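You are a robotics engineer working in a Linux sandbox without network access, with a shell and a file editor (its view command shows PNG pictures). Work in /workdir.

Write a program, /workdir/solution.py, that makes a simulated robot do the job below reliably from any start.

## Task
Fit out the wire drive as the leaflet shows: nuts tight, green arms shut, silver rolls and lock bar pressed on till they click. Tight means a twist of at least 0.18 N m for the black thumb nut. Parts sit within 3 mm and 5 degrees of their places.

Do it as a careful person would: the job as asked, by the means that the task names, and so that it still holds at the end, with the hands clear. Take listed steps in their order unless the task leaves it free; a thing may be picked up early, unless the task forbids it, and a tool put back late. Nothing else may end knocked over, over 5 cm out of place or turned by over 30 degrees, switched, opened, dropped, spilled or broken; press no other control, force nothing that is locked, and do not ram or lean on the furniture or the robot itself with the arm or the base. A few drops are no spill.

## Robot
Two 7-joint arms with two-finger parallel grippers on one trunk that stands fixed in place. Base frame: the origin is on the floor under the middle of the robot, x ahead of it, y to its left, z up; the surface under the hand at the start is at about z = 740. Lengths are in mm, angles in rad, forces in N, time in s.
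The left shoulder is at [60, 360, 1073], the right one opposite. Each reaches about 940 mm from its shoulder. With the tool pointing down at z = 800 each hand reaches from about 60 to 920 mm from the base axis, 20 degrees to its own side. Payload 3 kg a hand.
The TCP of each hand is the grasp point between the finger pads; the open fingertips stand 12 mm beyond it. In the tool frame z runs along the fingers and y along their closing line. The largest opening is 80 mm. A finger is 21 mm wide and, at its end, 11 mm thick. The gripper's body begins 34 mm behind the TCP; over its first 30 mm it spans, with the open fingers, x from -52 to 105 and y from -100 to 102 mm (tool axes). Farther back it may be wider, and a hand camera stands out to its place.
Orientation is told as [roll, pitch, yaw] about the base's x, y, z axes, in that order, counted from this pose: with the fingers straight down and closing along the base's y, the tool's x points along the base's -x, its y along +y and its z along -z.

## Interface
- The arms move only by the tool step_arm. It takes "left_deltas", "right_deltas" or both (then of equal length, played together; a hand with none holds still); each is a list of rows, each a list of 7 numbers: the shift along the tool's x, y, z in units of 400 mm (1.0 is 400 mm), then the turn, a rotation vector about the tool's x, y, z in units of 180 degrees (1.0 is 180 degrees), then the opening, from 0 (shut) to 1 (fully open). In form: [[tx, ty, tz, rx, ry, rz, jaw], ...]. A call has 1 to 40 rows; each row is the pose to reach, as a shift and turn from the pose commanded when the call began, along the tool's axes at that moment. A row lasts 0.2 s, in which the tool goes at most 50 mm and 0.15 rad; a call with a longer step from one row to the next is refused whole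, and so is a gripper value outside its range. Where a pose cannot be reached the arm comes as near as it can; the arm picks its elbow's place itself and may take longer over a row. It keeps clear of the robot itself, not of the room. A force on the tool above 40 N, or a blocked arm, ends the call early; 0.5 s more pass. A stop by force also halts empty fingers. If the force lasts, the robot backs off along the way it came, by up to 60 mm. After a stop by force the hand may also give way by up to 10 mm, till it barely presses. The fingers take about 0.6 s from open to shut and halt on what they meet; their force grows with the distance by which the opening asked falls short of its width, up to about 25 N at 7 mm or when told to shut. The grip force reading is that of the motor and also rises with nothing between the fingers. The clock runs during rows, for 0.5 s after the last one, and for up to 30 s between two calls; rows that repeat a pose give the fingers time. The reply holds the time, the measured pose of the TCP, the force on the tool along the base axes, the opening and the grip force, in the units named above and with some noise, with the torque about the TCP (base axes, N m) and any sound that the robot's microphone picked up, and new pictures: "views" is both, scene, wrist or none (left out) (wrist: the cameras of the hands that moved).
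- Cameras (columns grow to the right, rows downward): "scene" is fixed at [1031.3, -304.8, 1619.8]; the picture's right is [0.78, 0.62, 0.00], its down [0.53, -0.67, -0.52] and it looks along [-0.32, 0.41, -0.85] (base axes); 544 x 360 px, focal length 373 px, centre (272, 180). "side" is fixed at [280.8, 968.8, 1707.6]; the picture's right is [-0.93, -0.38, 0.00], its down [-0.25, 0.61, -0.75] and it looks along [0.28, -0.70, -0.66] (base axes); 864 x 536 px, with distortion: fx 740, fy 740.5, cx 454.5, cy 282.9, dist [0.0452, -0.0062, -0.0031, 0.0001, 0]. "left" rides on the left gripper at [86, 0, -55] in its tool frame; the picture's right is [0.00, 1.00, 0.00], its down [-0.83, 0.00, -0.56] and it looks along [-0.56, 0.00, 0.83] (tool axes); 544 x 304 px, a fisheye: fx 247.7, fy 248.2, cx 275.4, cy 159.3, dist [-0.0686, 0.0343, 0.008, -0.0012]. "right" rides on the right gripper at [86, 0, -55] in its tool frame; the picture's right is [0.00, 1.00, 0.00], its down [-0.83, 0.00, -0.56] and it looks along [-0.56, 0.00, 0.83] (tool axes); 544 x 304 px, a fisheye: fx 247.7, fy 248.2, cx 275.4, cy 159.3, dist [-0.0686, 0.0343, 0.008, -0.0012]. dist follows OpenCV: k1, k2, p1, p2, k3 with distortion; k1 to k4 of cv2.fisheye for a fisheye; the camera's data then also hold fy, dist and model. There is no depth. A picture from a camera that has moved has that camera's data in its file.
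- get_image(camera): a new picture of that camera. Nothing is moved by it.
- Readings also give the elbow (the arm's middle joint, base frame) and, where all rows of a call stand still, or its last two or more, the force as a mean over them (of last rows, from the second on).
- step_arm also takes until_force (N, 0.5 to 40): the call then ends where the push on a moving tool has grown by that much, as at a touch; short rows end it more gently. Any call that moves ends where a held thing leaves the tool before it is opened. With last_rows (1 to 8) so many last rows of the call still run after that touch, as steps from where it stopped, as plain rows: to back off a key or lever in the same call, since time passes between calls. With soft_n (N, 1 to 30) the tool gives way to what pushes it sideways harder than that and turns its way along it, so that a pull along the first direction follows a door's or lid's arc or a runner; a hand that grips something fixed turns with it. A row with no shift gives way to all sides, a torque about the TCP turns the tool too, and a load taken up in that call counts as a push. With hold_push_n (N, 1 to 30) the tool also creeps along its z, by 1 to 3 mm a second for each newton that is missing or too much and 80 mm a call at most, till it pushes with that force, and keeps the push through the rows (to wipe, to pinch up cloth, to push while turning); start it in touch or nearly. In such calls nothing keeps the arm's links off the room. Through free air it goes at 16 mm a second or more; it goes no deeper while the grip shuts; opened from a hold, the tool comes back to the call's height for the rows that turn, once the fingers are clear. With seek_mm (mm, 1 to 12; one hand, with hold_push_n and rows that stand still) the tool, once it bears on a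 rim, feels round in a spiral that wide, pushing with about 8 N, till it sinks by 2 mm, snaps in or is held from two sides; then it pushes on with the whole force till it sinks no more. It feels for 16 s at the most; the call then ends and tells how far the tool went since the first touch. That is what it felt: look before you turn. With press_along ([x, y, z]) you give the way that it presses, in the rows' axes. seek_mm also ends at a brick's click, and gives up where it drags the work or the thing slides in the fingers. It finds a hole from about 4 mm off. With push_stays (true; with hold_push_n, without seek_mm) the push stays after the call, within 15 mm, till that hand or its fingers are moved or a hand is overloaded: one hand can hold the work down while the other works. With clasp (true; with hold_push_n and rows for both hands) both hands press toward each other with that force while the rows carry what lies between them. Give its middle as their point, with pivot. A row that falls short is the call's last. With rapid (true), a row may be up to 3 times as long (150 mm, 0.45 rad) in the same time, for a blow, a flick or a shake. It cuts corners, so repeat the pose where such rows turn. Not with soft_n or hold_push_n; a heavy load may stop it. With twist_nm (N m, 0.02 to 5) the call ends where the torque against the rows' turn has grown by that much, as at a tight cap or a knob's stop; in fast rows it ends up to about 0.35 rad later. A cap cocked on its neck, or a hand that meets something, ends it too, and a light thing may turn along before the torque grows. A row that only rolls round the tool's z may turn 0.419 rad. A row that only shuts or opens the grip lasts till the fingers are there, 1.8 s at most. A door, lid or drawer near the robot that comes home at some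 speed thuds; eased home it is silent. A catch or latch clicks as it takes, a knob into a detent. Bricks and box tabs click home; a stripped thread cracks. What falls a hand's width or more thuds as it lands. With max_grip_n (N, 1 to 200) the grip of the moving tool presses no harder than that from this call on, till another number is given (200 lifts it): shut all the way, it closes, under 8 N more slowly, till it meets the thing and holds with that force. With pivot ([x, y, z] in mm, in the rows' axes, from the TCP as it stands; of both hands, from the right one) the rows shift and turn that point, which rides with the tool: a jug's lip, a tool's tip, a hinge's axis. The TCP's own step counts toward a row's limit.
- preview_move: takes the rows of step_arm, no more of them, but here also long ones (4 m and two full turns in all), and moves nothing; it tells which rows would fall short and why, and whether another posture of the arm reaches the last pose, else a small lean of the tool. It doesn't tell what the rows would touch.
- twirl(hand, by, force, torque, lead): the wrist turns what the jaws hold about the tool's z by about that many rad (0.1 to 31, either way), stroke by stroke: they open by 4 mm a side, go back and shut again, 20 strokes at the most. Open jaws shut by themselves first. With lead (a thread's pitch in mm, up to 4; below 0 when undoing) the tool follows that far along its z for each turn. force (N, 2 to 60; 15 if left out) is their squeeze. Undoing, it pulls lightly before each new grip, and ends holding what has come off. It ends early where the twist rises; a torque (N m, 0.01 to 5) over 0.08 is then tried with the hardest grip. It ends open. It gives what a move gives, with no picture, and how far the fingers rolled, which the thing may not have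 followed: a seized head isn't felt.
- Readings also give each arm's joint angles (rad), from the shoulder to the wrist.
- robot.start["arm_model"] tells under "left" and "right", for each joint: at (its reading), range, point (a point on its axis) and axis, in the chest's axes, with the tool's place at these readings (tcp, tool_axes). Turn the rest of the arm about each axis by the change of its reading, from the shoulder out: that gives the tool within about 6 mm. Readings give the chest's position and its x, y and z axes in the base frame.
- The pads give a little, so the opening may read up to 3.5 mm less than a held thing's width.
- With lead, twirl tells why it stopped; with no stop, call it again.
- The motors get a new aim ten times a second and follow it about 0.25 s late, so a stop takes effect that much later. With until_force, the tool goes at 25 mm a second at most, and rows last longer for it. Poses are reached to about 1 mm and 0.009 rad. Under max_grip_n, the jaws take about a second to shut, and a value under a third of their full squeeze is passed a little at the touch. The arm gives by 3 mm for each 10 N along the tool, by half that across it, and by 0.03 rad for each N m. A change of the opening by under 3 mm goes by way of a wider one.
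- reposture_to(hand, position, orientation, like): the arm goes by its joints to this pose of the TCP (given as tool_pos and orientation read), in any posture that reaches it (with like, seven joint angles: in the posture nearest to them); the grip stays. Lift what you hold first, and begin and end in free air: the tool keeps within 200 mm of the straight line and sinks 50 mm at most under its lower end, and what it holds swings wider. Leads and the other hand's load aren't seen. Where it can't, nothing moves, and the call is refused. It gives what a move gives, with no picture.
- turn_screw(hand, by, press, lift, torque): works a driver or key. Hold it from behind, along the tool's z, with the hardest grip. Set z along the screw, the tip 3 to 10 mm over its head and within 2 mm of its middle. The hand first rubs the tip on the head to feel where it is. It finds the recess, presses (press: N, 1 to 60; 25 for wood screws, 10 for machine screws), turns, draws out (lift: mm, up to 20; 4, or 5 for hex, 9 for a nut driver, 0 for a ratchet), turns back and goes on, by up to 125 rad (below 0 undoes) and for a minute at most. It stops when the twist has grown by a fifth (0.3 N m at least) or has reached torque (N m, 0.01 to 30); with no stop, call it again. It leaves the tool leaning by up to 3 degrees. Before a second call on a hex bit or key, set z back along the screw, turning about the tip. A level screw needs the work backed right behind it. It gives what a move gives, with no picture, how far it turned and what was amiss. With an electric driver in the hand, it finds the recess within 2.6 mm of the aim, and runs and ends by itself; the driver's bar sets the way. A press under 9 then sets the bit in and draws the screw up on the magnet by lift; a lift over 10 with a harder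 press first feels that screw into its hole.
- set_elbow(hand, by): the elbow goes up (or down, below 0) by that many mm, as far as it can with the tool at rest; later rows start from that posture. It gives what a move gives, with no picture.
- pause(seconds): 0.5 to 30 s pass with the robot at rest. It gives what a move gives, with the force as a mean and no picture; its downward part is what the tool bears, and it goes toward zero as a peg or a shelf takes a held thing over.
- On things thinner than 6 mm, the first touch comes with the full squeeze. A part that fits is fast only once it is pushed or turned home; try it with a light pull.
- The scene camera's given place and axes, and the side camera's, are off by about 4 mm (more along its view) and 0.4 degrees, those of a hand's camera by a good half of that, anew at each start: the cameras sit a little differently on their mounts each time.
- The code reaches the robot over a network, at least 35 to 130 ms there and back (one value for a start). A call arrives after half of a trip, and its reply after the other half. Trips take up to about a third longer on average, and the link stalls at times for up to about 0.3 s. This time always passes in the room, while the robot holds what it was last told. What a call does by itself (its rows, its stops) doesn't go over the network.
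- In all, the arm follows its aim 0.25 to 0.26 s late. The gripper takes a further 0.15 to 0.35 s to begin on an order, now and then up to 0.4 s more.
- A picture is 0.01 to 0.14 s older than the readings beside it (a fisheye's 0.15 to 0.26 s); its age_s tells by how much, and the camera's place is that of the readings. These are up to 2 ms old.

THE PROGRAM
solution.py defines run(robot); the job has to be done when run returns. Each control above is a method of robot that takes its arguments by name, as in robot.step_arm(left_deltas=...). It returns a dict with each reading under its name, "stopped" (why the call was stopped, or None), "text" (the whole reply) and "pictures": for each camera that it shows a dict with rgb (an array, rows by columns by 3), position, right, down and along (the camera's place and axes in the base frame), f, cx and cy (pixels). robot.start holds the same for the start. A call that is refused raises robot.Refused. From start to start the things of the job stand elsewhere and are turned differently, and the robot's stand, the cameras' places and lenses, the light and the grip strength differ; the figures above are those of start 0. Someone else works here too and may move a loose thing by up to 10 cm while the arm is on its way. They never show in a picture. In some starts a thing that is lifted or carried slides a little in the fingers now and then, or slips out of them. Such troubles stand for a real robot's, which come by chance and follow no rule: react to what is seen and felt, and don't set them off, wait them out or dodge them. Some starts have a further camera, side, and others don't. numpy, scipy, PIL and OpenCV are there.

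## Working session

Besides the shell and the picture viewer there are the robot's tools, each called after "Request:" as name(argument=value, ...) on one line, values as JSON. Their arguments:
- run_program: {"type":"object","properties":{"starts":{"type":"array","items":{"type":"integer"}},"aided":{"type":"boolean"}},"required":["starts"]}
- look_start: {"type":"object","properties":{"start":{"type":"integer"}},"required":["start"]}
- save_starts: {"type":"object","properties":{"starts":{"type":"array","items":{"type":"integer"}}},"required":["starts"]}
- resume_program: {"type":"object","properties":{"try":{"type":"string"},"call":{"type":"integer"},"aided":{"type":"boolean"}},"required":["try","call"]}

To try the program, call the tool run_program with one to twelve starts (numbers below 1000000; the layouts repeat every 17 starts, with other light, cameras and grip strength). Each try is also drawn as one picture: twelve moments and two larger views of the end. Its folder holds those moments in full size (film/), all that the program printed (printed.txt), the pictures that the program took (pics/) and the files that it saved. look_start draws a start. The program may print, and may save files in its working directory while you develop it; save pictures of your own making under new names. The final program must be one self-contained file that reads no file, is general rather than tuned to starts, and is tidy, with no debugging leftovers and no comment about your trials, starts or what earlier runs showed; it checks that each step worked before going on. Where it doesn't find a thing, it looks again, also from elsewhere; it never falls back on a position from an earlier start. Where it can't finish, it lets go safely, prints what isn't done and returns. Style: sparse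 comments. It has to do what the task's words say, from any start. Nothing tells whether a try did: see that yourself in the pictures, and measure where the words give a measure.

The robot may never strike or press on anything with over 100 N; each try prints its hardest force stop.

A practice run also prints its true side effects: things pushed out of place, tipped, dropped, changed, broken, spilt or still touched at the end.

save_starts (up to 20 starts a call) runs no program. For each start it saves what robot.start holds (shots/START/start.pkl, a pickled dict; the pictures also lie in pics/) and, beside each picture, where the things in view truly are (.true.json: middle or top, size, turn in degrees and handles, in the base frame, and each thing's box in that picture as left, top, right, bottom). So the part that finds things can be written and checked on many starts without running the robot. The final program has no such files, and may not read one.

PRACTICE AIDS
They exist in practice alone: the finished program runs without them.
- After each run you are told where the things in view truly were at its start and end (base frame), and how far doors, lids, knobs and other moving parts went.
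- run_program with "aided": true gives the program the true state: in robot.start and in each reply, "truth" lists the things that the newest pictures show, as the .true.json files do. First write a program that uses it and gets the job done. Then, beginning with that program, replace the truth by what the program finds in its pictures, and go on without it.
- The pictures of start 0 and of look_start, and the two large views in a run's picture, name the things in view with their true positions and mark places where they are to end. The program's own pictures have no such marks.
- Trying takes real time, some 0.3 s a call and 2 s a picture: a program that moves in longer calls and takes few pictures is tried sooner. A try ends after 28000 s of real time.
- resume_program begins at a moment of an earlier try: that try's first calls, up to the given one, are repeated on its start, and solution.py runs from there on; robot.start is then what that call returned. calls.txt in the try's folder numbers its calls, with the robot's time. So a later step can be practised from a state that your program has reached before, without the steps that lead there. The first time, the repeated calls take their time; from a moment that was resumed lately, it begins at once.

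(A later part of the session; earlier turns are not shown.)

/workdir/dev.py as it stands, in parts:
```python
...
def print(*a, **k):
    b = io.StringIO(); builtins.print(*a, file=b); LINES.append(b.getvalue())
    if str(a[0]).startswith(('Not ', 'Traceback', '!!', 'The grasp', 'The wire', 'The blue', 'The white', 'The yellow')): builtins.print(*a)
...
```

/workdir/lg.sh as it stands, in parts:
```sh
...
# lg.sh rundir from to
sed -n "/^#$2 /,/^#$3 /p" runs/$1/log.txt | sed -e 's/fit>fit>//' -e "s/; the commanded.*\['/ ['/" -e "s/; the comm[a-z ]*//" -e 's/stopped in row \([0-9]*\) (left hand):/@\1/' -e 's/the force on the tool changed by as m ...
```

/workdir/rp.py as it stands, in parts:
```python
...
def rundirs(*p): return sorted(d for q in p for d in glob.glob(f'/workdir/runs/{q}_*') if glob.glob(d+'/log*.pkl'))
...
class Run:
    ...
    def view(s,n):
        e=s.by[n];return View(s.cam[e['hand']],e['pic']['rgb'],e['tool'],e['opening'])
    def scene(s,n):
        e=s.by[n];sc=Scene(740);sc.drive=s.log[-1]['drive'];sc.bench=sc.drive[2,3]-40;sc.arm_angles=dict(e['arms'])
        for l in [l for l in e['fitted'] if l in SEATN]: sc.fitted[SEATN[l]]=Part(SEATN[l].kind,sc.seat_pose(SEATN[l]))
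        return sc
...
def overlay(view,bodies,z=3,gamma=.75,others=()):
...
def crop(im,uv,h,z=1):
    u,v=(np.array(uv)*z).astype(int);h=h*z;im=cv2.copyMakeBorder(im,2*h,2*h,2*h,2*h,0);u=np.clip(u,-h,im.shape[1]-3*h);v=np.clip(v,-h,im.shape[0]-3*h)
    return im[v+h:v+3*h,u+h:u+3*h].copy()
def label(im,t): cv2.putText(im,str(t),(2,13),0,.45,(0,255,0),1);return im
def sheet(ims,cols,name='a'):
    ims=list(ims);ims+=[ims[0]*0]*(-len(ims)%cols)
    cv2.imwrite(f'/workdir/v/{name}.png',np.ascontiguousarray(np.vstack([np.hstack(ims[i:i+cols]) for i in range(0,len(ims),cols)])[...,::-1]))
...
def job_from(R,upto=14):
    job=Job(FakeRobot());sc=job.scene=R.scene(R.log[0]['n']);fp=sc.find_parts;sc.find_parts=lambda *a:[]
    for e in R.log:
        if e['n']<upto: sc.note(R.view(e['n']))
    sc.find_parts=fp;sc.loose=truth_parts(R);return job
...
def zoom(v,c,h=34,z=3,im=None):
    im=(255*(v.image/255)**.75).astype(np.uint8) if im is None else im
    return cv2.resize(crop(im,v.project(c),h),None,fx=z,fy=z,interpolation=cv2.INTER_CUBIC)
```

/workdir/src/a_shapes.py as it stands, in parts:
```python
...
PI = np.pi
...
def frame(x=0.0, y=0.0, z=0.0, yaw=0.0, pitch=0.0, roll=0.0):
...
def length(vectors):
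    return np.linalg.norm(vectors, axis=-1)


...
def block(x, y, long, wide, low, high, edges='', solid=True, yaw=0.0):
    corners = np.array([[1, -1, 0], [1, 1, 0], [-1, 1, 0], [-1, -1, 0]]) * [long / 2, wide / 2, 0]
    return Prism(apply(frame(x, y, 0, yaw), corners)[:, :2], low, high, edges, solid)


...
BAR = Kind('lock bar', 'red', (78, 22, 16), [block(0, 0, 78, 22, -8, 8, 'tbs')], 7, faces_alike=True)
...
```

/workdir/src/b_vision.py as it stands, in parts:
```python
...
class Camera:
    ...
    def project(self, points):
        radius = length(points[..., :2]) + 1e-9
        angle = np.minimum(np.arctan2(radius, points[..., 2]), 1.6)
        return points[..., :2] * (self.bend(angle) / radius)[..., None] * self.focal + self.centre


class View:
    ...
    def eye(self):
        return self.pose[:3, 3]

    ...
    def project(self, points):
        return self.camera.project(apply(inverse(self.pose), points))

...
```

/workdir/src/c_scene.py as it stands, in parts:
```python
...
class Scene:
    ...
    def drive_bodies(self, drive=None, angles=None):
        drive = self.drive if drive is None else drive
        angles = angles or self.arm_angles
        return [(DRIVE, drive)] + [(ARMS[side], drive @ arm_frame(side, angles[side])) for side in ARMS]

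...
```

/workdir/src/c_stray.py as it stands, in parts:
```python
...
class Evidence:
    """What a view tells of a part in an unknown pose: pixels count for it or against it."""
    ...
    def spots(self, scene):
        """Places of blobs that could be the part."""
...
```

```bash
cd /workdir && awk '/!! WALL 169/{f=1} f{print} /!! SET 297/{exit}' runs/056_start434/log.txt | grep -v "look_from\|SAW" | sed 's/fit>fit>//; s/go>travel>//' | cut -c1-170 | head -90
```

```text
!! WALL 169 yellow guide [([624.0, -22.0, 746.0], -89.0, 90)]
The yellow guide slipped out of the fingers
#170 836 l find_fallen>rise>move  p[581.0, -21.1, 900.4] o[-0.004, -0.702, 0.002] j0.0 F[0.0, -0.1, 0.3] E1307  
#171 837 r find_fallen>rise>move  p[429.0, -520.3, 1000.1] o[0.0, -0.002, -0.003] j80.2 F[-0.9, 0.1, 0.2] E1398  
   EX 178 yellow 623 -21 745 t90 s0.78 e1 t90
   EX 184 yellow 623 -21 745 t90 s0.84 e1 t90
#185 915 l fetch>pick>go>park>travel>move  p[429.1, 520.1, 998.7] o[-0.002, -0.005, 0.003] j79.7 F[-0.2, 0.3, -0.4] E1389  
#186 920 r fetch>pick>move  p[615.6, -23.9, 775.6] o[0.002, -0.103, 0.009] j38.4 F[-0.1, -1.4, 0.1] E1259  
#187 922 r fetch>pick>descend>move {'until_force': 6} p[616.3, -22.7, 756.5] o[0.002, -0.103, 0.009] j38.4 F[-0.2, 0.1, 1.0] E1245  
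#188 923 r fetch>pick>set_jaw>stay {'views': 'wrist'} p[616.2, -22.7, 756.4] o[0.002, -0.103, 0.018] j22.9 F[-0.3, -0.4, 0.2] E1244  
#189 925 r fetch>pick>rise>move {'until_force': 12} p[616.0, -22.6, 771.6] o[0.003, -0.103, 0.018] j22.9 F[-0.1, 0.6, 0.3] E1251  
#190 956 r fetch>set_down>set_down>move  p[596.0, 0.1, 770.8] o[0.002, -0.096, 0.414] j22.9 F[-0.8, -0.2, -0.4] E1254  
#191 959 r fetch>set_down>set_down>move {'until_force': 3} p[595.2, -0.1, 756.4] o[0.002, -0.096, 0.414] j22.9 F[0.8, -0.5, 0.3] E1250 stopped in row 9 (right hand): the 
#192 960 r fetch>set_down>set_down>release>set_jaw>stay  p[595.2, -0.1, 756.4] o[0.002, -0.096, 0.414] j33.0 F[-0.5, -0.7, 1.2] E1250  
#193 963 r fetch>set_down>set_down>release>rise>move {'views': 'wrist'} p[594.9, 0.2, 796.2] o[0.002, -0.096, 0.414] j33.0 F[0.1, -0.4, -0.2] E1269  
!! SET 193 r yellow 601 2 t90
   EX 200 yellow 602 2 745 t90 s0.80 e0 t90
#201 1012 l fetch>pick>go>park>travel>move  p[431.1, 519.6, 999.1] o[0.0, 0.0, -0.003] j79.7 F[0.7, 0.2, 0.3] E1376  
#202 1017 r fetch>pick>move  p[602.7, 2.5, 777.7] o[-0.007, 0.0, 0.411] j38.0 F[0.7, -0.6, 0.1] E1247  
#203 1019 r fetch>pick>descend>move {'until_force': 6} p[603.1, 2.4, 758.2] o[-0.005, -0.002, 0.408] j38.0 F[-0.6, 0.2, 0.0] E1238  
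#204 1020 r fetch>pick>set_jaw>stay {'views': 'wrist'} p[603.2, 2.3, 758.3] o[-0.005, -0.002, 0.408] j22.8 F[0.3, 0.3, 0.5] E1238  
#205 1022 r fetch>pick>rise>move {'until_force': 12} p[602.9, 2.3, 772.4] o[-0.005, -0.002, 0.408] j22.8 F[0.4, 0.4, -0.6] E1245  
#206 1053 r fetch>set_down>set_down>move  p[594.4, -0.1, 771.7] o[0.003, -0.002, 0.408] j22.8 F[-0.9, 0.8, -0.2] E1248  
#207 1055 r fetch>set_down>set_down>move {'until_force': 3} p[595.0, -0.4, 758.2] o[0.003, -0.002, 0.408] j22.8 F[-0.5, -0.2, 0.4] E1239 stopped in row 9 (right hand): th
#208 1056 r fetch>set_down>set_down>release>set_jaw>stay  p[595.1, -0.4, 758.2] o[0.003, -0.002, 0.408] j33.0 F[-0.1, -0.6, -0.5] E1239  
#209 1059 r fetch>set_down>set_down>release>rise>move {'views': 'wrist'} p[594.5, 0.8, 797.4] o[0.003, -0.002, 0.408] j33.0 F[-0.9, 0.2, 1.1] E1263  
!! SET 209 r yellow 594 0 t90
   EX 216 yellow 594 0 745 t90 s0.84 e1 t90
#217 1110 l fetch>pick>go>park>travel>move  p[430.3, 520.6, 1000.1] o[0.002, 0.001, 0.0] j79.7 F[-0.3, -0.9, 0.1] E1346  
#218 1114 r fetch>pick>move  p[593.7, 0.3, 774.2] o[-0.005, 0.005, 0.401] j37.9 F[-0.5, 0.6, -0.7] E1250  
#219 1116 r fetch>pick>descend>move {'until_force': 6} p[594.8, -0.8, 754.6] o[-0.005, 0.005, 0.401] j37.9 F[-0.2, 0.2, 0.0] E1240  
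#220 1118 r fetch>pick>set_jaw>stay {'views': 'wrist'} p[594.9, -0.8, 754.6] o[-0.005, 0.005, 0.401] j23.1 F[-0.4, 0.0, -0.9] E1240  
#221 1119 r fetch>pick>rise>move {'until_force': 12} p[593.9, -0.8, 769.3] o[-0.005, 0.005, 0.401] j23.1 F[0.0, -0.9, -0.4] E1250  
#222 1150 r fetch>set_down>set_down>move  p[594.5, -0.5, 768.3] o[0.003, -0.005, 0.401] j23.1 F[-0.9, 0.3, 0.3] E1249  
#223 1152 r fetch>set_down>set_down>move {'until_force': 3} p[595.0, -0.8, 754.6] o[0.001, -0.005, 0.401] j23.1 F[-0.3, 0.6, 0.1] E1239 stopped in row 9 (right hand): the
#224 1154 r fetch>set_down>set_down>release>set_jaw>stay  p[595.0, -0.8, 754.6] o[0.002, -0.005, 0.41] j33.3 F[0.5, -0.2, -0.6] E1239  
#225 1157 r fetch>set_down>set_down>release>rise>move {'views': 'wrist'} p[595.5, 0.5, 795.3] o[0.002, -0.004, 0.41] j33.3 F[0.1, 0.0, -0.1] E1262  
!! SET 225 r yellow 594 0 t90
   EX 233 yellow 594 0 745 t90 s0.83 e1 t90
#234 1204 l fetch>pick>go>park>travel>move  p[431.2, 521.3, 999.1] o[0.0, 0.002, 0.0] j79.7 F[0.7, -0.1, 1.0] E1385  
#235 1208 r fetch>pick>move  p[592.2, -0.9, 774.4] o[0.004, 0.002, 0.407] j38.2 F[0.4, 0.0, 0.0] E1254  
#236 1210 r fetch>pick>descend>move {'until_force': 6} p[593.3, -1.1, 754.9] o[0.005, 0.002, 0.407] j38.2 F[-0.5, 0.1, -0.5] E1240  
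#237 1212 r fetch>pick>set_jaw>stay {'views': 'wrist'} p[593.4, -1.4, 754.8] o[-0.002, 0.002, 0.406] j22.9 F[-0.4, -0.2, 1.0] E1240  
#238 1213 r fetch>pick>rise>move {'until_force': 12} p[593.3, -1.4, 769.6] o[-0.002, 0.002, 0.406] j22.9 F[-0.3, 0.2, -0.2] E1249  
#239 1244 r fetch>set_down>set_down>move  p[578.6, 0.4, 768.1] o[-0.002, 0.002, 0.406] j22.9 F[-0.3, 0.6, -0.1] E1254  
#240 1247 r fetch>set_down>set_down>move {'until_force': 3} p[580.1, 0.7, 754.7] o[-0.002, 0.002, 0.406] j22.9 F[0.3, 0.2, 0.3] E1247 stopped in row 9 (right hand): the f
#241 1248 r fetch>set_down>set_down>release>set_jaw>stay  p[580.1, 0.7, 754.7] o[-0.002, 0.002, 0.406] j33.0 F[-0.7, -0.2, 0.1] E1247  
#242 1251 r fetch>set_down>set_down>release>rise>move {'views': 'wrist'} p[579.4, 0.9, 794.3] o[-0.002, 0.002, 0.406] j33.0 F[-0.5, -0.1, 0.3] E1271  
!! SET 242 r yellow 581 1 t90
   EX 249 yellow 581 1 745 t90 s0.86 e0 t90
#250 1298 l fetch>pick>go>park>travel>move  p[430.0, 521.1, 999.2] o[0.001, -0.004, 0.003] j79.7 F[0.0, -1.2, 0.9] E1387  
#251 1303 r fetch>pick>move  p[582.9, 0.5, 775.5] o[-0.004, -0.003, 0.398] j38.1 F[0.8, 1.3, 0.4] E1260  
#252 1305 r fetch>pick>descend>move {'until_force': 6} p[581.7, 0.4, 754.1] o[-0.004, -0.005, 0.398] j38.1 F[0.4, 0.3, -0.3] E1244  
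#253 1307 r fetch>pick>set_jaw>stay {'views': 'wrist'} p[581.7, 0.2, 754.0] o[0.005, -0.005, 0.398] j22.7 F[-0.4, -0.5, -0.3] E1248  
#254 1308 r fetch>pick>rise>move {'until_force': 12} p[581.3, 0.5, 769.2] o[0.005, -0.005, 0.398] j22.7 F[0.1, 0.6, -0.3] E1255  
#255 1340 r fetch>set_down>set_down>move  p[579.1, -0.2, 768.2] o[-0.002, -0.003, -0.391] j22.7 F[0.0, -0.2, 0.9] E1256  
#256 1342 r fetch>set_down>set_down>move {'until_force': 3} p[579.8, -0.3, 754.0] o[-0.002, -0.003, -0.4] j22.7 F[0.2, 0.5, 0.9] E1248 stopped in row 9 (right hand): the 
#257 1344 r fetch>set_down>set_down>release>set_jaw>stay  p[579.5, 0.6, 753.9] o[0.004, 0.002, -0.4] j33.3 F[-0.9, 0.0, -0.3] E1249  
#258 1347 r fetch>set_down>set_down>release>rise>move {'views': 'wrist'} p[580.1, -0.1, 794.7] o[0.004, 0.002, -0.4] j33.3 F[-0.2, 0.0, 0.1] E1273  
!! SET 258 r yellow 580 0 t90
   EX 266 yellow 580 0 745 t90 s0.76 e1 t90
#267 1394 l fetch>pick>move  p[580.0, -0.1, 774.6] o[0.003, 0.002, -0.395] j38.3 F[0.6, -0.4, -0.2] E1237  
#268 1396 l fetch>pick>descend>move {'until_force': 6} p[579.7, 1.3, 754.7] o[0.003, 0.002, -0.395] j38.3 F[0.3, 1.1, 0.8] E1227  
#269 1398 l fetch>pick>set_jaw>stay {'views': 'wrist'} p[579.6, 1.4, 754.6] o[0.003, 0.002, -0.395] j22.8 F[-1.0, -0.8, 0.1] E1227  
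#270 1399 l fetch>pick>rise>move {'until_force': 12} p[580.3, 0.3, 771.0] o[0.003, 0.0, -0.395] j22.8 F[-0.8, 0.7, 0.2] E1235  
#271 1428 l fetch>set_down>set_down>move  p[670.8, 315.3, 767.5] o[-0.002, 0.003, 1.201] j22.8 F[0.1, 0.3, -0.2] E1210  
#272 1431 l fetch>set_down>set_down>move {'until_force': 3} p[670.7, 314.2, 754.5] o[-0.002, 0.003, 1.201] j22.8 F[-0.2, -0.1, 0.3] E1203 stopped in row 9 (left hand): th
#273 1432 l fetch>set_down>set_down>release>set_jaw>stay  p[670.7, 314.2, 754.5] o[-0.002, 0.003, 1.201] j32.9 F[-0.6, -0.2, 0.0] E1203  
#274 1435 l fetch>set_down>set_down>release>rise>move {'views': 'wrist'} p[670.5, 314.3, 794.6] o[-0.002, 0.003, 1.201] j32.9 F[0.5, -0.2, -0.2] E1226  
!! SET 274 l yellow 670 314 t90
   EX 280 yellow 670 314 745 t90 s0.88 e1 t90
#281 1470 l fetch>pick>rise>move  p[672.1, 315.5, 824.8] o[-0.003, 0.0, 1.197] j38.5 F[1.0, 0.5, -0.4] E1243  
#282 1471 l fetch>pick>lift_elbow {'by': 250} p[671.2, 315.6, 825.0] o[0.0, -0.002, 1.197] j38.5 F[0.8, -0.3, -0.3] E1298  ['left hand out of reach, approached as far as 
#283 1477 l fetch>pick>move  p[673.1, 320.4, 811.0] o[-0.005, -0.532, -1.588] j38.5 F[0.0, -0.1, 0.1] E1206  
#284 1478 l fetch>pick>move  p[673.2, 321.5, 808.2] o[0.002, -0.599, -1.939] j38.5 F[0.6, -0.2, 0.8] E1177  
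#285 1480 l fetch>pick>lift_elbow {'by': 250} p[673.5, 320.9, 808.9] o[0.003, -0.6, -1.939] j38.5 F[-0.1, -0.4, -0.6] E1248  ['left hand out of reach, approached as far a
#286 1481 l fetch>pick>move  p[672.5, 322.1, 778.2] o[-0.002, -0.6, -1.939] j38.5 F[-0.3, -0.5, -0.2] E1229  
#287 1484 l fetch>pick>descend>move {'until_force': 6} p[673.1, 323.0, 758.1] o[-0.002, -0.6, -1.939] j38.5 F[-0.1, 0.0, 0.2] E1219  
#288 1485 l fetch>pick>set_jaw>stay {'views': 'wrist'} p[673.1, 323.0, 758.1] o[-0.002, -0.6, -1.939] j23.0 F[0.7, 0.6, 0.2] E1219  
#289 1486 l fetch>pick>rise>move {'until_force': 12} p[674.0, 323.2, 773.0] o[-0.002, -0.6, -1.939] j23.0 F[-0.6, 0.1, -0.4] E1230  
#290 1488 l fetch>set_down>set_down>rise>move  p[673.9, 322.2, 784.0] o[-0.002, -0.6, -1.939] j23.0 F[-0.3, 0.7, 0.2] E1231  
#291 1489 l fetch>set_down>set_down>lift_elbow {'by': 250} p[674.3, 321.8, 783.9] o[-0.002, -0.6, -1.939] j23.0 F[-0.7, -0.6, -0.3] E1238  ['left hand out of reach, appro
#292 1493 l fetch>set_down>set_down>move  p[669.2, 331.6, 808.1] o[-0.003, 0.971, -1.948] j23.0 F[0.1, 0.1, -0.1] E1200  
#293 1494 l fetch>set_down>set_down>lift_elbow {'by': 250} p[669.1, 331.8, 808.4] o[-0.004, 0.969, -1.946] j23.0 F[1.0, -0.6, -0.7] E1262  ['left hand out of reach, appro
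#294 1496 l fetch>set_down>set_down>move  p[670.4, 329.9, 779.4] o[0.0, 0.981, -1.944] j23.0 F[0.7, 0.4, -0.5] E1244  
#295 1498 l fetch>set_down>set_down>move {'until_force': 3} p[670.7, 329.2, 765.8] o[0.0, 0.981, -1.944] j23.0 F[-0.8, 0.2, 0.0] E1232 stopped in row 9 (left hand): the f
#296 1500 l fetch>set_down>set_down>release>set_jaw>stay  p[670.7, 329.2, 765.8] o[0.0, 0.981, -1.944] j32.8 F[-0.2, 0.6, -0.4] E1232  
#297 1502 l fetch>set_down>set_down>release>rise>move {'views': 'wrist'} p[671.0, 329.3, 804.5] o[0.0, 0.981, -1.944] j32.8 F[0.7, 0.1, 0.1] E1260  
!! SET 297 l yellow 675 340 t0
```

```bash
cd /workdir && awk '/!! WALL 262/{f=1} f{print}' runs/056_start438/log.txt | grep "EX\|SAW [a-z]" | head; cat > t71.py <<'E'
from rp import *
R=Run('056_start438');job=job_from(R);sc=job.scene;full=R.scene(R.log[-1]['n']);sc.fitted=full.fitted;sc.arm_angles=full.arm_angles;sc.loose=[]
ims=[]
for e in R.log:
    if 262<e['n']<275:
        v=R.view(e['n']);ev=Evidence(sc,v,BAR);print(e['n'],e['where'][-50:],list(ev.spots(sc)))
        ims+=[label(zoom(v,np.array([655,8,748]),70,2),e['n']),label(zoom(v,np.array([655,8,748]),70,2,overlay(v,[(BAR.shapes,frame(659,8,748,PI/2))]+sc.drive_bodies(),1)),'')]
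sheet(ims[:16],4)
E
OMP_NUM_THREADS=1 python3 t71.py
```

```text
   EX 271 lock 657 7 746 t81 s0.00 e2 t0
   EX 325 lock 659 13 735 t68 s-1.67 e14 t0
265 fit>fit>find_fallen>hunt>look_from>go>travel>move [array([655.91,   8.42, 749.61])]
266 n>hunt>examine>look_round>look_from>go>travel>move [array([655.34,   7.68, 749.61])]
267 n>hunt>examine>look_round>look_from>go>travel>move [array([653.96,  10.66, 749.61])]
268 n>hunt>examine>look_round>look_from>go>travel>move []
269 n>hunt>examine>look_round>look_from>go>travel>move []
271 n>hunt>examine>look_round>look_from>go>travel>move [array([653.23,   5.21, 749.61])]
272 fit>fit>find_fallen>hunt>look_from>go>travel>move [array([654.45,   9.06, 749.61])]
273 fit>fit>find_fallen>hunt>look_from>go>travel>move [array([655.21,  10.82, 749.61])]
274 fit>fit>find_fallen>hunt>look_from>go>travel>move []
```

View /workdir/v/a.png

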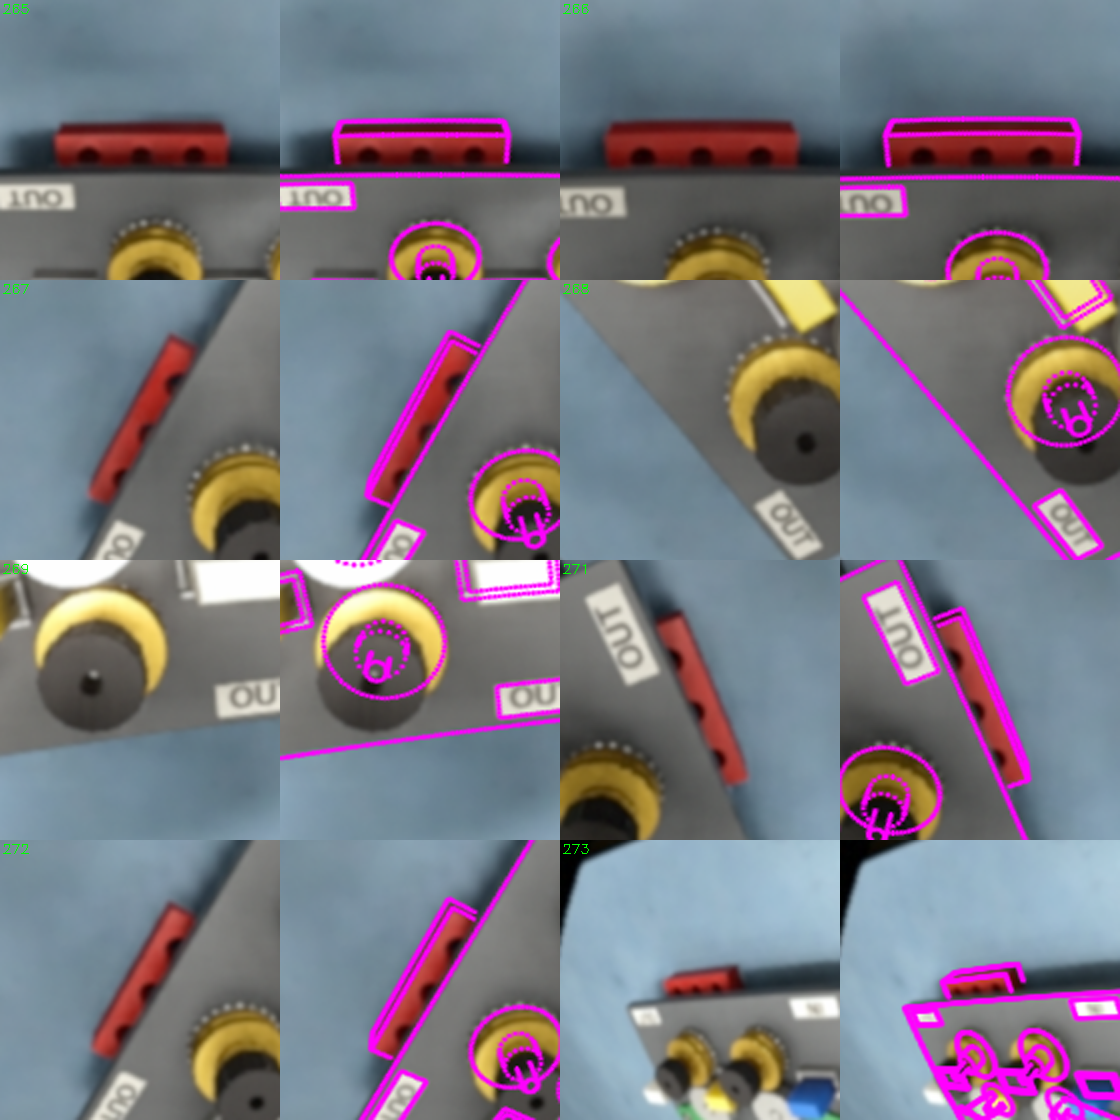

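```bash
cd /workdir && cat > t72.py <<'E'
from rp import *
C=[]
for d in rundirs('056','051'):
    R=Run(d)
    for e in R.log:
        if e['drive'] is None: continue
        v=e['tool']@e['mount'];eye=v[:3,3]
        out=max(655-eye[0],eye[1]-164,-64-eye[1]);h=eye[2]-770
        tgt=np.array([np.clip(eye[0],660,830),np.clip(eye[1],-60,160),755]);dirn=(tgt-eye)/length(tgt-eye)
        if out>20 and dirn@v[:3,2]>.72 and length(tgt-eye)<260: C.append((h/out,d,e['n'],tgt,655-eye[0]==out))
C.sort(key=lambda c:c[0]);ims=[]
for front in (True,False):
  for c in [c for c in C if c[4]==front][:6]:
    R=Run(c[1]);v=R.view(c[2]);print(c[:3],v.eye)
    im=(255*(v.image/255)**.45).astype(np.uint8)
    ims.append(label(zoom(v,c[3],90,2,im),c[2]))
sheet(ims,4)
E
OMP_NUM_THREADS=1 python3 t72.py
```

```text
(np.float64(-0.04723326104891103), '/workdir/runs/056_start433', 348) [547.7  227.93 764.93]
(np.float64(0.1686619012317739), '/workdir/runs/056_start435', 324) [513.76 -20.96 793.82]
(np.float64(0.17197988301634362), '/workdir/runs/056_start436', 170) [445.04  97.96 806.11]
(np.float64(0.1770007600943068), '/workdir/runs/056_start436', 250) [449.95  58.59 806.29]
(np.float64(0.17758102881152182), '/workdir/runs/051_start427', 336) [521.85   1.28 793.65]
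(np.float64(0.1905910632563597), '/workdir/runs/056_start438', 32) [441.01 119.8  810.78]
(np.float64(-0.071028347578227), '/workdir/runs/051_start425', 184) [610.53 382.1  754.51]
(np.float64(-0.057598730790197096), '/workdir/runs/056_start434', 288) [710.03 417.76 755.38]
(np.float64(-0.052604888989319636), '/workdir/runs/056_start433', 218) [707.   416.59 756.71]
(np.float64(-0.04188972507325522), '/workdir/runs/056_start432', 204) [ 841.49 -295.24  760.31]
(np.float64(0.029972265205791285), '/workdir/runs/051_start423', 334) [603.97 406.64 777.27]
(np.float64(0.073807232898291), '/workdir/runs/051_start427', 303) [ 713.51 -169.23  777.77]
```

View /workdir/v/a.png

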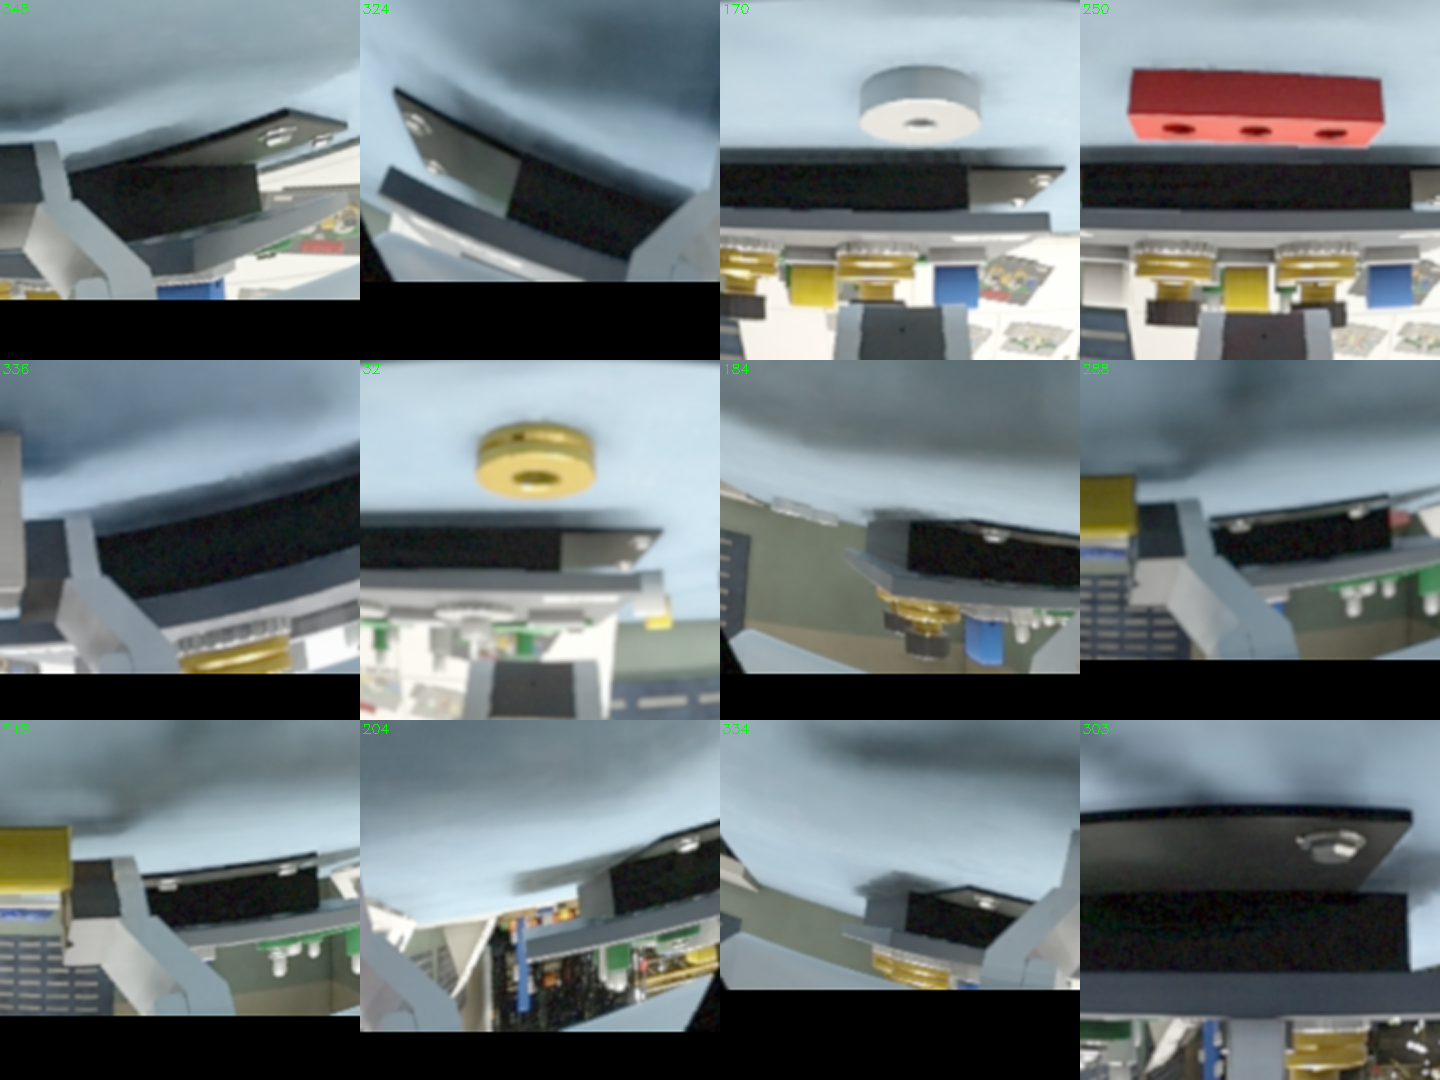

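```bash
cd /workdir && cat > t73.py <<'E'
from rp import *
x0,x1,y=map(float,sys.argv[1:4])
V=[('056_start436',170,(680,110)),('056_start435',324,(680,-20)),('056_start433',348,(700,130)),('051_start427',303,(750,-30)),('051_start425',184,(690,130)),('056_start432',204,(780,-30))]
ims=[]
for d,n,c in V:
    R=Run(d);v=R.view(n);sc=R.scene(n)
    b=[([block((x0+x1)/2,0,x1-x0,2*y,-40,-10,'bs'),block(-32,0,82,280,-40,-36,'t'),block(-12.9,0,184.2,228.8,-10,0,'tb')],sc.drive)]
    ims.append(label(crop(overlay(v,b,3,.45),v.project(np.array([*c,755.])),80,3),n))
sheet(ims,3)
E
OMP_NUM_THREADS=1 python3 t73.py -77 25 80
```

```text
(no output)
```

View /workdir/v/a.png

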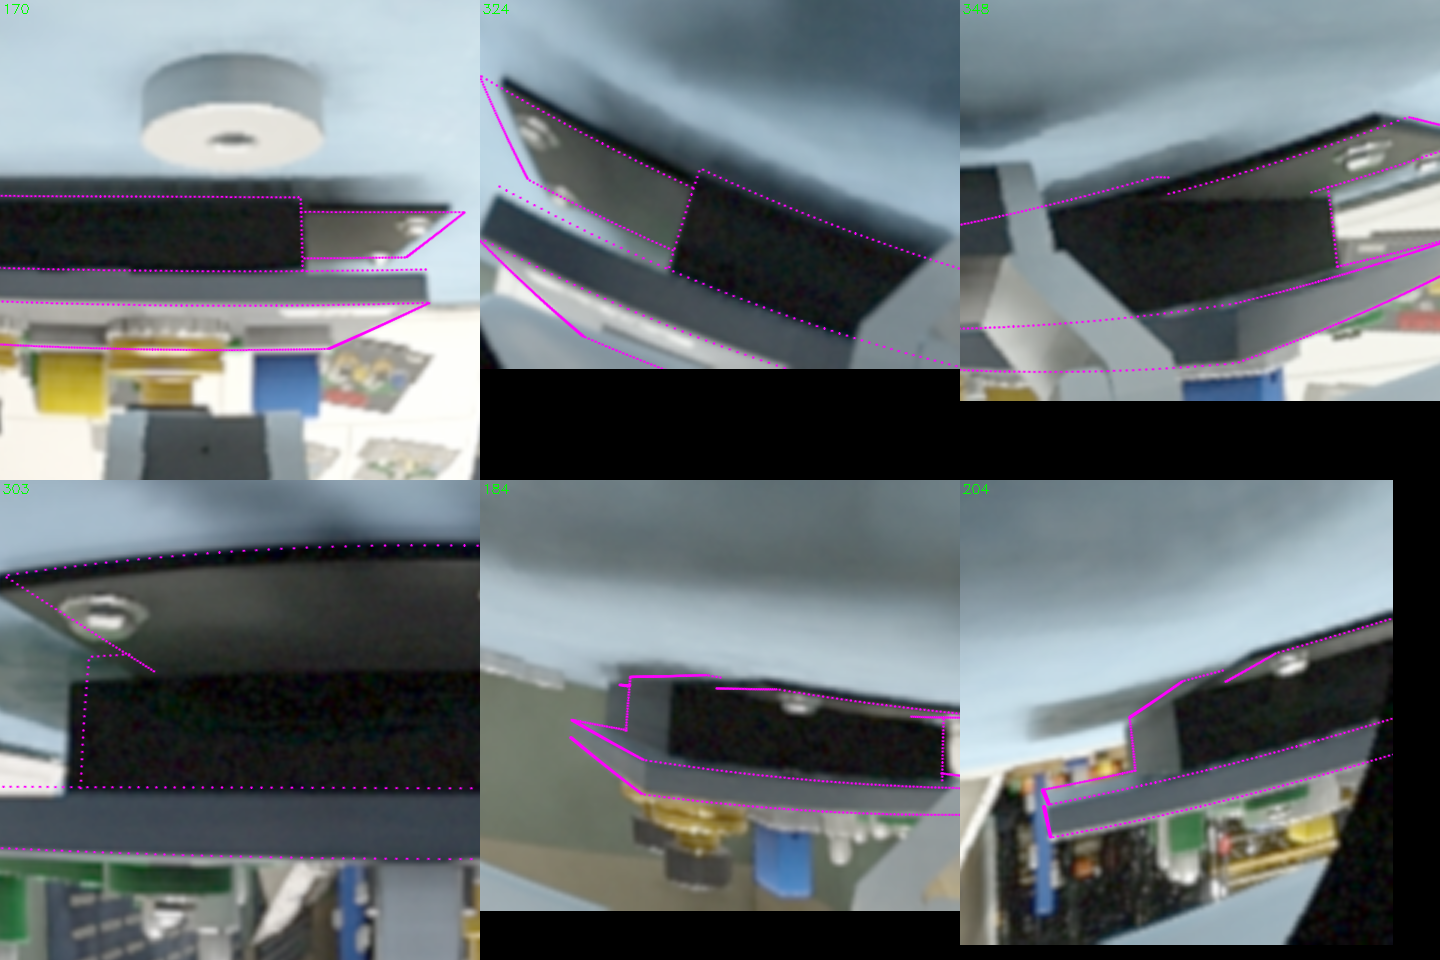

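```bash
cd /workdir && sed -n 60,135p src/b_vision.py; cat cs.py
```

```text
    @property
    def eye(self):
        return self.pose[:3, 3]

    @cached_property
    def dots(self):
        """How much darker than their surroundings small spots are."""
        depth = cv2.morphologyEx(np.log(self.image.mean(2) + 3), cv2.MORPH_BLACKHAT, np.ones((11, 11)))
        return grow(depth, 2) * self.clear

    @cached_property
    def casts(self):
        """How yellowish and how greenish each pixel is."""
        return np.log(cv2.GaussianBlur(self.image, (0, 0), 1.2) + 3) @ [[0.5, -1], [0.5, 1], [-1, 0]]

    def project(self, points):
        return self.camera.project(apply(inverse(self.pose), points))

    def on_level(self, pixels, z):
        rays = self.camera.rays_through(np.asarray(pixels, float)) @ self.pose[:3, :3].T
        return self.eye + rays * ((z - self.eye[2]) / np.minimum(rays[..., 2:], -1e-3))

    def sample(self, image, points):
        """The image's values where the points are seen, 0 outside the picture."""
        pixels = self.project(points)
        return ndimage.map_coordinates(image, np.moveaxis(pixels, -1, 0)[::-1], order=0)

    def paint(self, canvas, points, origin=0):
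        hull = cv2.convexHull(np.round((self.project(points) - origin) * 16).astype(np.int32))
        cv2.fillConvexPoly(canvas, hull, 1, shift=4)

    def cover(self, bodies):
        canvas = np.zeros(self.camera.shape, np.uint8)
        for shapes, pose in bodies:
            for shape in shapes:
                sides = [shape.corners]
                if length(shape.sides).max() > 50:
                    steps = np.tile(shape.sides, (2, 1)) @ np.eye(2, 3)
                    sides = [shape.corners + steps * k / 6 for k in range(6)]
                self.paint(canvas, apply(pose, np.vstack(sides)))
        return canvas

    def colours(self):
        """Masks by colour name; shadows keep the bench's tint, so they count as bench."""
        logs = np.log(self.image + 3)
        tint = np.dstack([logs[..., 0] - logs[..., 1], logs[..., 2] - logs[..., 1]])
        light = self.image.mean(2)
        if self.camera.bench_tint is None:
            lit = tint[self.clear & (light > np.percentile(light, 50))]
            lit = lit[lit[:, 1] - lit[:, 0] > np.percentile(lit[:, 1] - lit[:, 0], 95) - 0.12]
            self.camera.bench_tint = np.median(lit, 0)
        white = self.camera.bench_tint - BENCH_TINT
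        red, blue = np.moveaxis(tint - white, 2, 0)
        soft = cv2.GaussianBlur(tint, (0, 0), 0.8) - white
        blueness = soft @ BENCH_TINT / (BENCH_TINT @ BENCH_TINT)
        masks = {'bench': (blueness > 0.5) & (length(soft - BENCH_TINT) < 0.22) & (light > 8)}
        lit = light[masks['bench'] & self.clear]
        level = np.percentile(lit, 60) if lit.size > 500 else np.percentile(light, 80)
        bright = self.image.max(2) > 0.2 * level
        masks['red'] = bright & (red > 0.5) & (blue > -0.5 * red)
        masks['blue'] = bright & (blue - red > 0.8) & (blue > 0.15)
        masks['green'] = bright & (red < -0.28) & (blue < -0.2)
        masks['yellow'] = bright & (blue < -0.24) & (red > -0.13) & ~masks['red']
        grey = (blueness <= 0.5) & ~(masks['red'] | masks['green'] | masks['yellow'])
        masks['dark'], masks['pale'] = grey & (light < 0.72 * level), grey & (light > 0.52 * level)
        glare = masks['pale'] & (self.image[..., :2].min(2) > min(215, 1.25 * level))
        creamy = (self.image[..., :2].min(2) > 225) & (np.maximum(blue, tint[..., 1]) < -0.08)
        masks['gold'] = ndimage.binary_propagation(masks['yellow'] | creamy, mask=glare)
        return {name: mask & self.clear for name, mask in masks.items()}


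def grow(mask, radius):
    size = 2 * radius + 1
    return cv2.dilate(mask.astype(np.uint8) if mask.dtype == bool else mask,
                      cv2.getStructuringElement(cv2.MORPH_ELLIPSE, (size, size)))

from rp import *
from multiprocessing import Pool
def load(f):
    c=pickle.load(open(f if isinstance(f,str) else f'cs/{f:04d}.pkl','rb'))
    sc=Scene(c['bench']);sc.drive=c['drive'];sc.arm_angles=c['arms']
    for l in c['fitted']: sc.fitted[SEATN[l]]=Part(SEATN[l].kind,sc.seat_pose(SEATN[l]))
    sc.loose=[Part(KN[n],p) for n,p in c['loose']]
    sc.free=np.unpackbits(c['free']).reshape(MAP_SHAPE)>0
    sc.leaflet=[([Prism(o,l,h,'',True) for o,l,h in st],foot) for st,foot in c['leaflet']]
    V=[];cams={}
    for v in c['views']:
        pic=dict(v['pic'],rgb=cv2.imdecode(v['pic']['rgb'],1));key=v['mount'].tobytes()
        if key not in cams:
            cams[key]=Camera(pic,v['tool']);cams[key].mount=v['mount'];cams[key].bench_tint=v['tint']
        V.append(View(cams[key],pic['rgb'],v['tool'],v['opening']))
    return c,sc,V,KN[c['kind']]
def place(c): return 'none' if not c['truth'] else 'drive' if c['truth']['centre'][2]>778 else 'bench'
def one(i):
    c,sc,V,kind=load(i);t=time.time()
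    p=fit_stray(sc,V,kind,c['spot']);T=c['truth']
    tilt=np.degrees(np.arccos(np.clip(p.pose[2,2],-1,1)))
    f=(lambda a:min(a,180-a)) if kind.faces_alike else (lambda a:a)
    return dict(i=i,name=c['name'],kind=kind.name,place=place(c),score=float(p.score),pose=p.pose,time=time.time()-t,tilt=f(tilt),
        err=T and float(length(p.centre-T['centre'])),ttilt=T and f(T['tilt']),truth=T)
def good(r): return r['score']<=0.36 if r['place']=='none' else r['err']<3.5 and abs(r['tilt']-r['ttilt'])<12 and r['score']>0.36
def line(r): return f"{r['i']} {r['name']} {r['kind']} {r['place']} s{r['score']:.2f} t{r['tilt']:.0f}"+(f"/{r['ttilt']} e{r['err']:.1f}" if r['truth'] else f" {r['pose'][:3,3].round()}")
def report(res,fails=True):
    import collections
    by=collections.defaultdict(list)
    for r in res: by[r['place'],r['kind']].append(r)
    for key in sorted(by): print(key,sum(map(good,by[key])),'/',len(by[key]),'scores',np.percentile([r['score'] for r in by[key]],[0,10,50,90,100]))
    print('good',sum(map(good,res)),'/',len(res),'time',np.mean([r['time'] for r in res]))
    if fails:
        for r in res:
            if not good(r): print(' ',line(r))
def index(): 
    return [(i,c['kind'],place(c)) for i,c in enumerate(pickle.load(open(f,'rb')) for f in sorted(glob.glob('cs/*.pkl')))]
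if __name__=='__main__':
    sel=eval('lambda i,kind,place:'+(sys.argv[2] if len(sys.argv)>2 else 'True'))
    res=Pool(2).map(one,[i for i,k,p in index() if sel(i,k,p)],1)
    pickle.dump(res,open(sys.argv[1],'wb'));report(res)
```

```bash
cd /workdir; ls; wc -l src/*.py; cat mk.sh; ls old | tail -20
```

```text
G2.pkl
O.pkl
P.pkl
__pycache__
base.pkl
base.txt
base_exp.py
cam.py
cases
collect.py
cs
cs.py
dev.py
drops.py
e.py
e60.py
e62.py
e70.py
e71.py
ed.py
exp.py
geo.py
geo4.py
lg.sh
lib2.py
mk.sh
mke.sh
mont.py
o0.txt
o1.txt
old
p424.pkl
pics
r1.pkl
r2.pkl
r3.pkl
r3.txt
r4.pkl
rp.py
runs
sh.py
sh2.py
shots
solution.py
spots.pkl
src
start0
t1.py
t10.py
t11.py
t12.py
t13.py
t14.py
t15.py
t16.py
t17.py
t18.py
t19.py
t2.py
t20.py
t21.py
t22.py
t23.py
t24.py
t25.py
t26.py
t27.py
t28.py
t29.py
t3.py
t30.py
t31.py
t32.py
t33.py
t34.py
t35.py
t36.py
t37.py
t38.py
t39.py
t4.py
t40.py
t41.py
t42.py
t43.py
t44.py
t45.py
t46.py
t47.py
t48.py
t49.py
t5.py
t50.py
t51.py
t52.py
t53.py
t54.py
t55.py
t56.py
t57.py
t58.py
t59.py
t6.py
t61.py
t63.py
t64.py
t65.py
t66.py
t67.py
t68.py
t69.py
t7.py
t70.py
t71.py
t72.py
t73.py
t8.py
t9.py
un.py
v
vt.py
wall.pkl
wall.txt
  314 src/a_shapes.py
  230 src/b_vision.py
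  280 src/c_scene.py
  174 src/c_stray.py
  216 src/d_hand.py
  646 src/e_job.py
 1860 total
#!/bin/sh
# mk.sh [final]
cd /workdir
cat src/*.py > solution.py
[ "$1" = final ] || cat dev.py >> solution.py
python3 -m py_compile solution.py && wc -l solution.py
final_039.py
final_040.py
final_041.py
final_049.py
final_050.py
final_052.py
geo2.py
geo3.py
geo5.py
lib0.py
lib1.py
src_028
src_033
src_038
src_041
src_045
src_049
src_050
src_052
src_before_recovery
```

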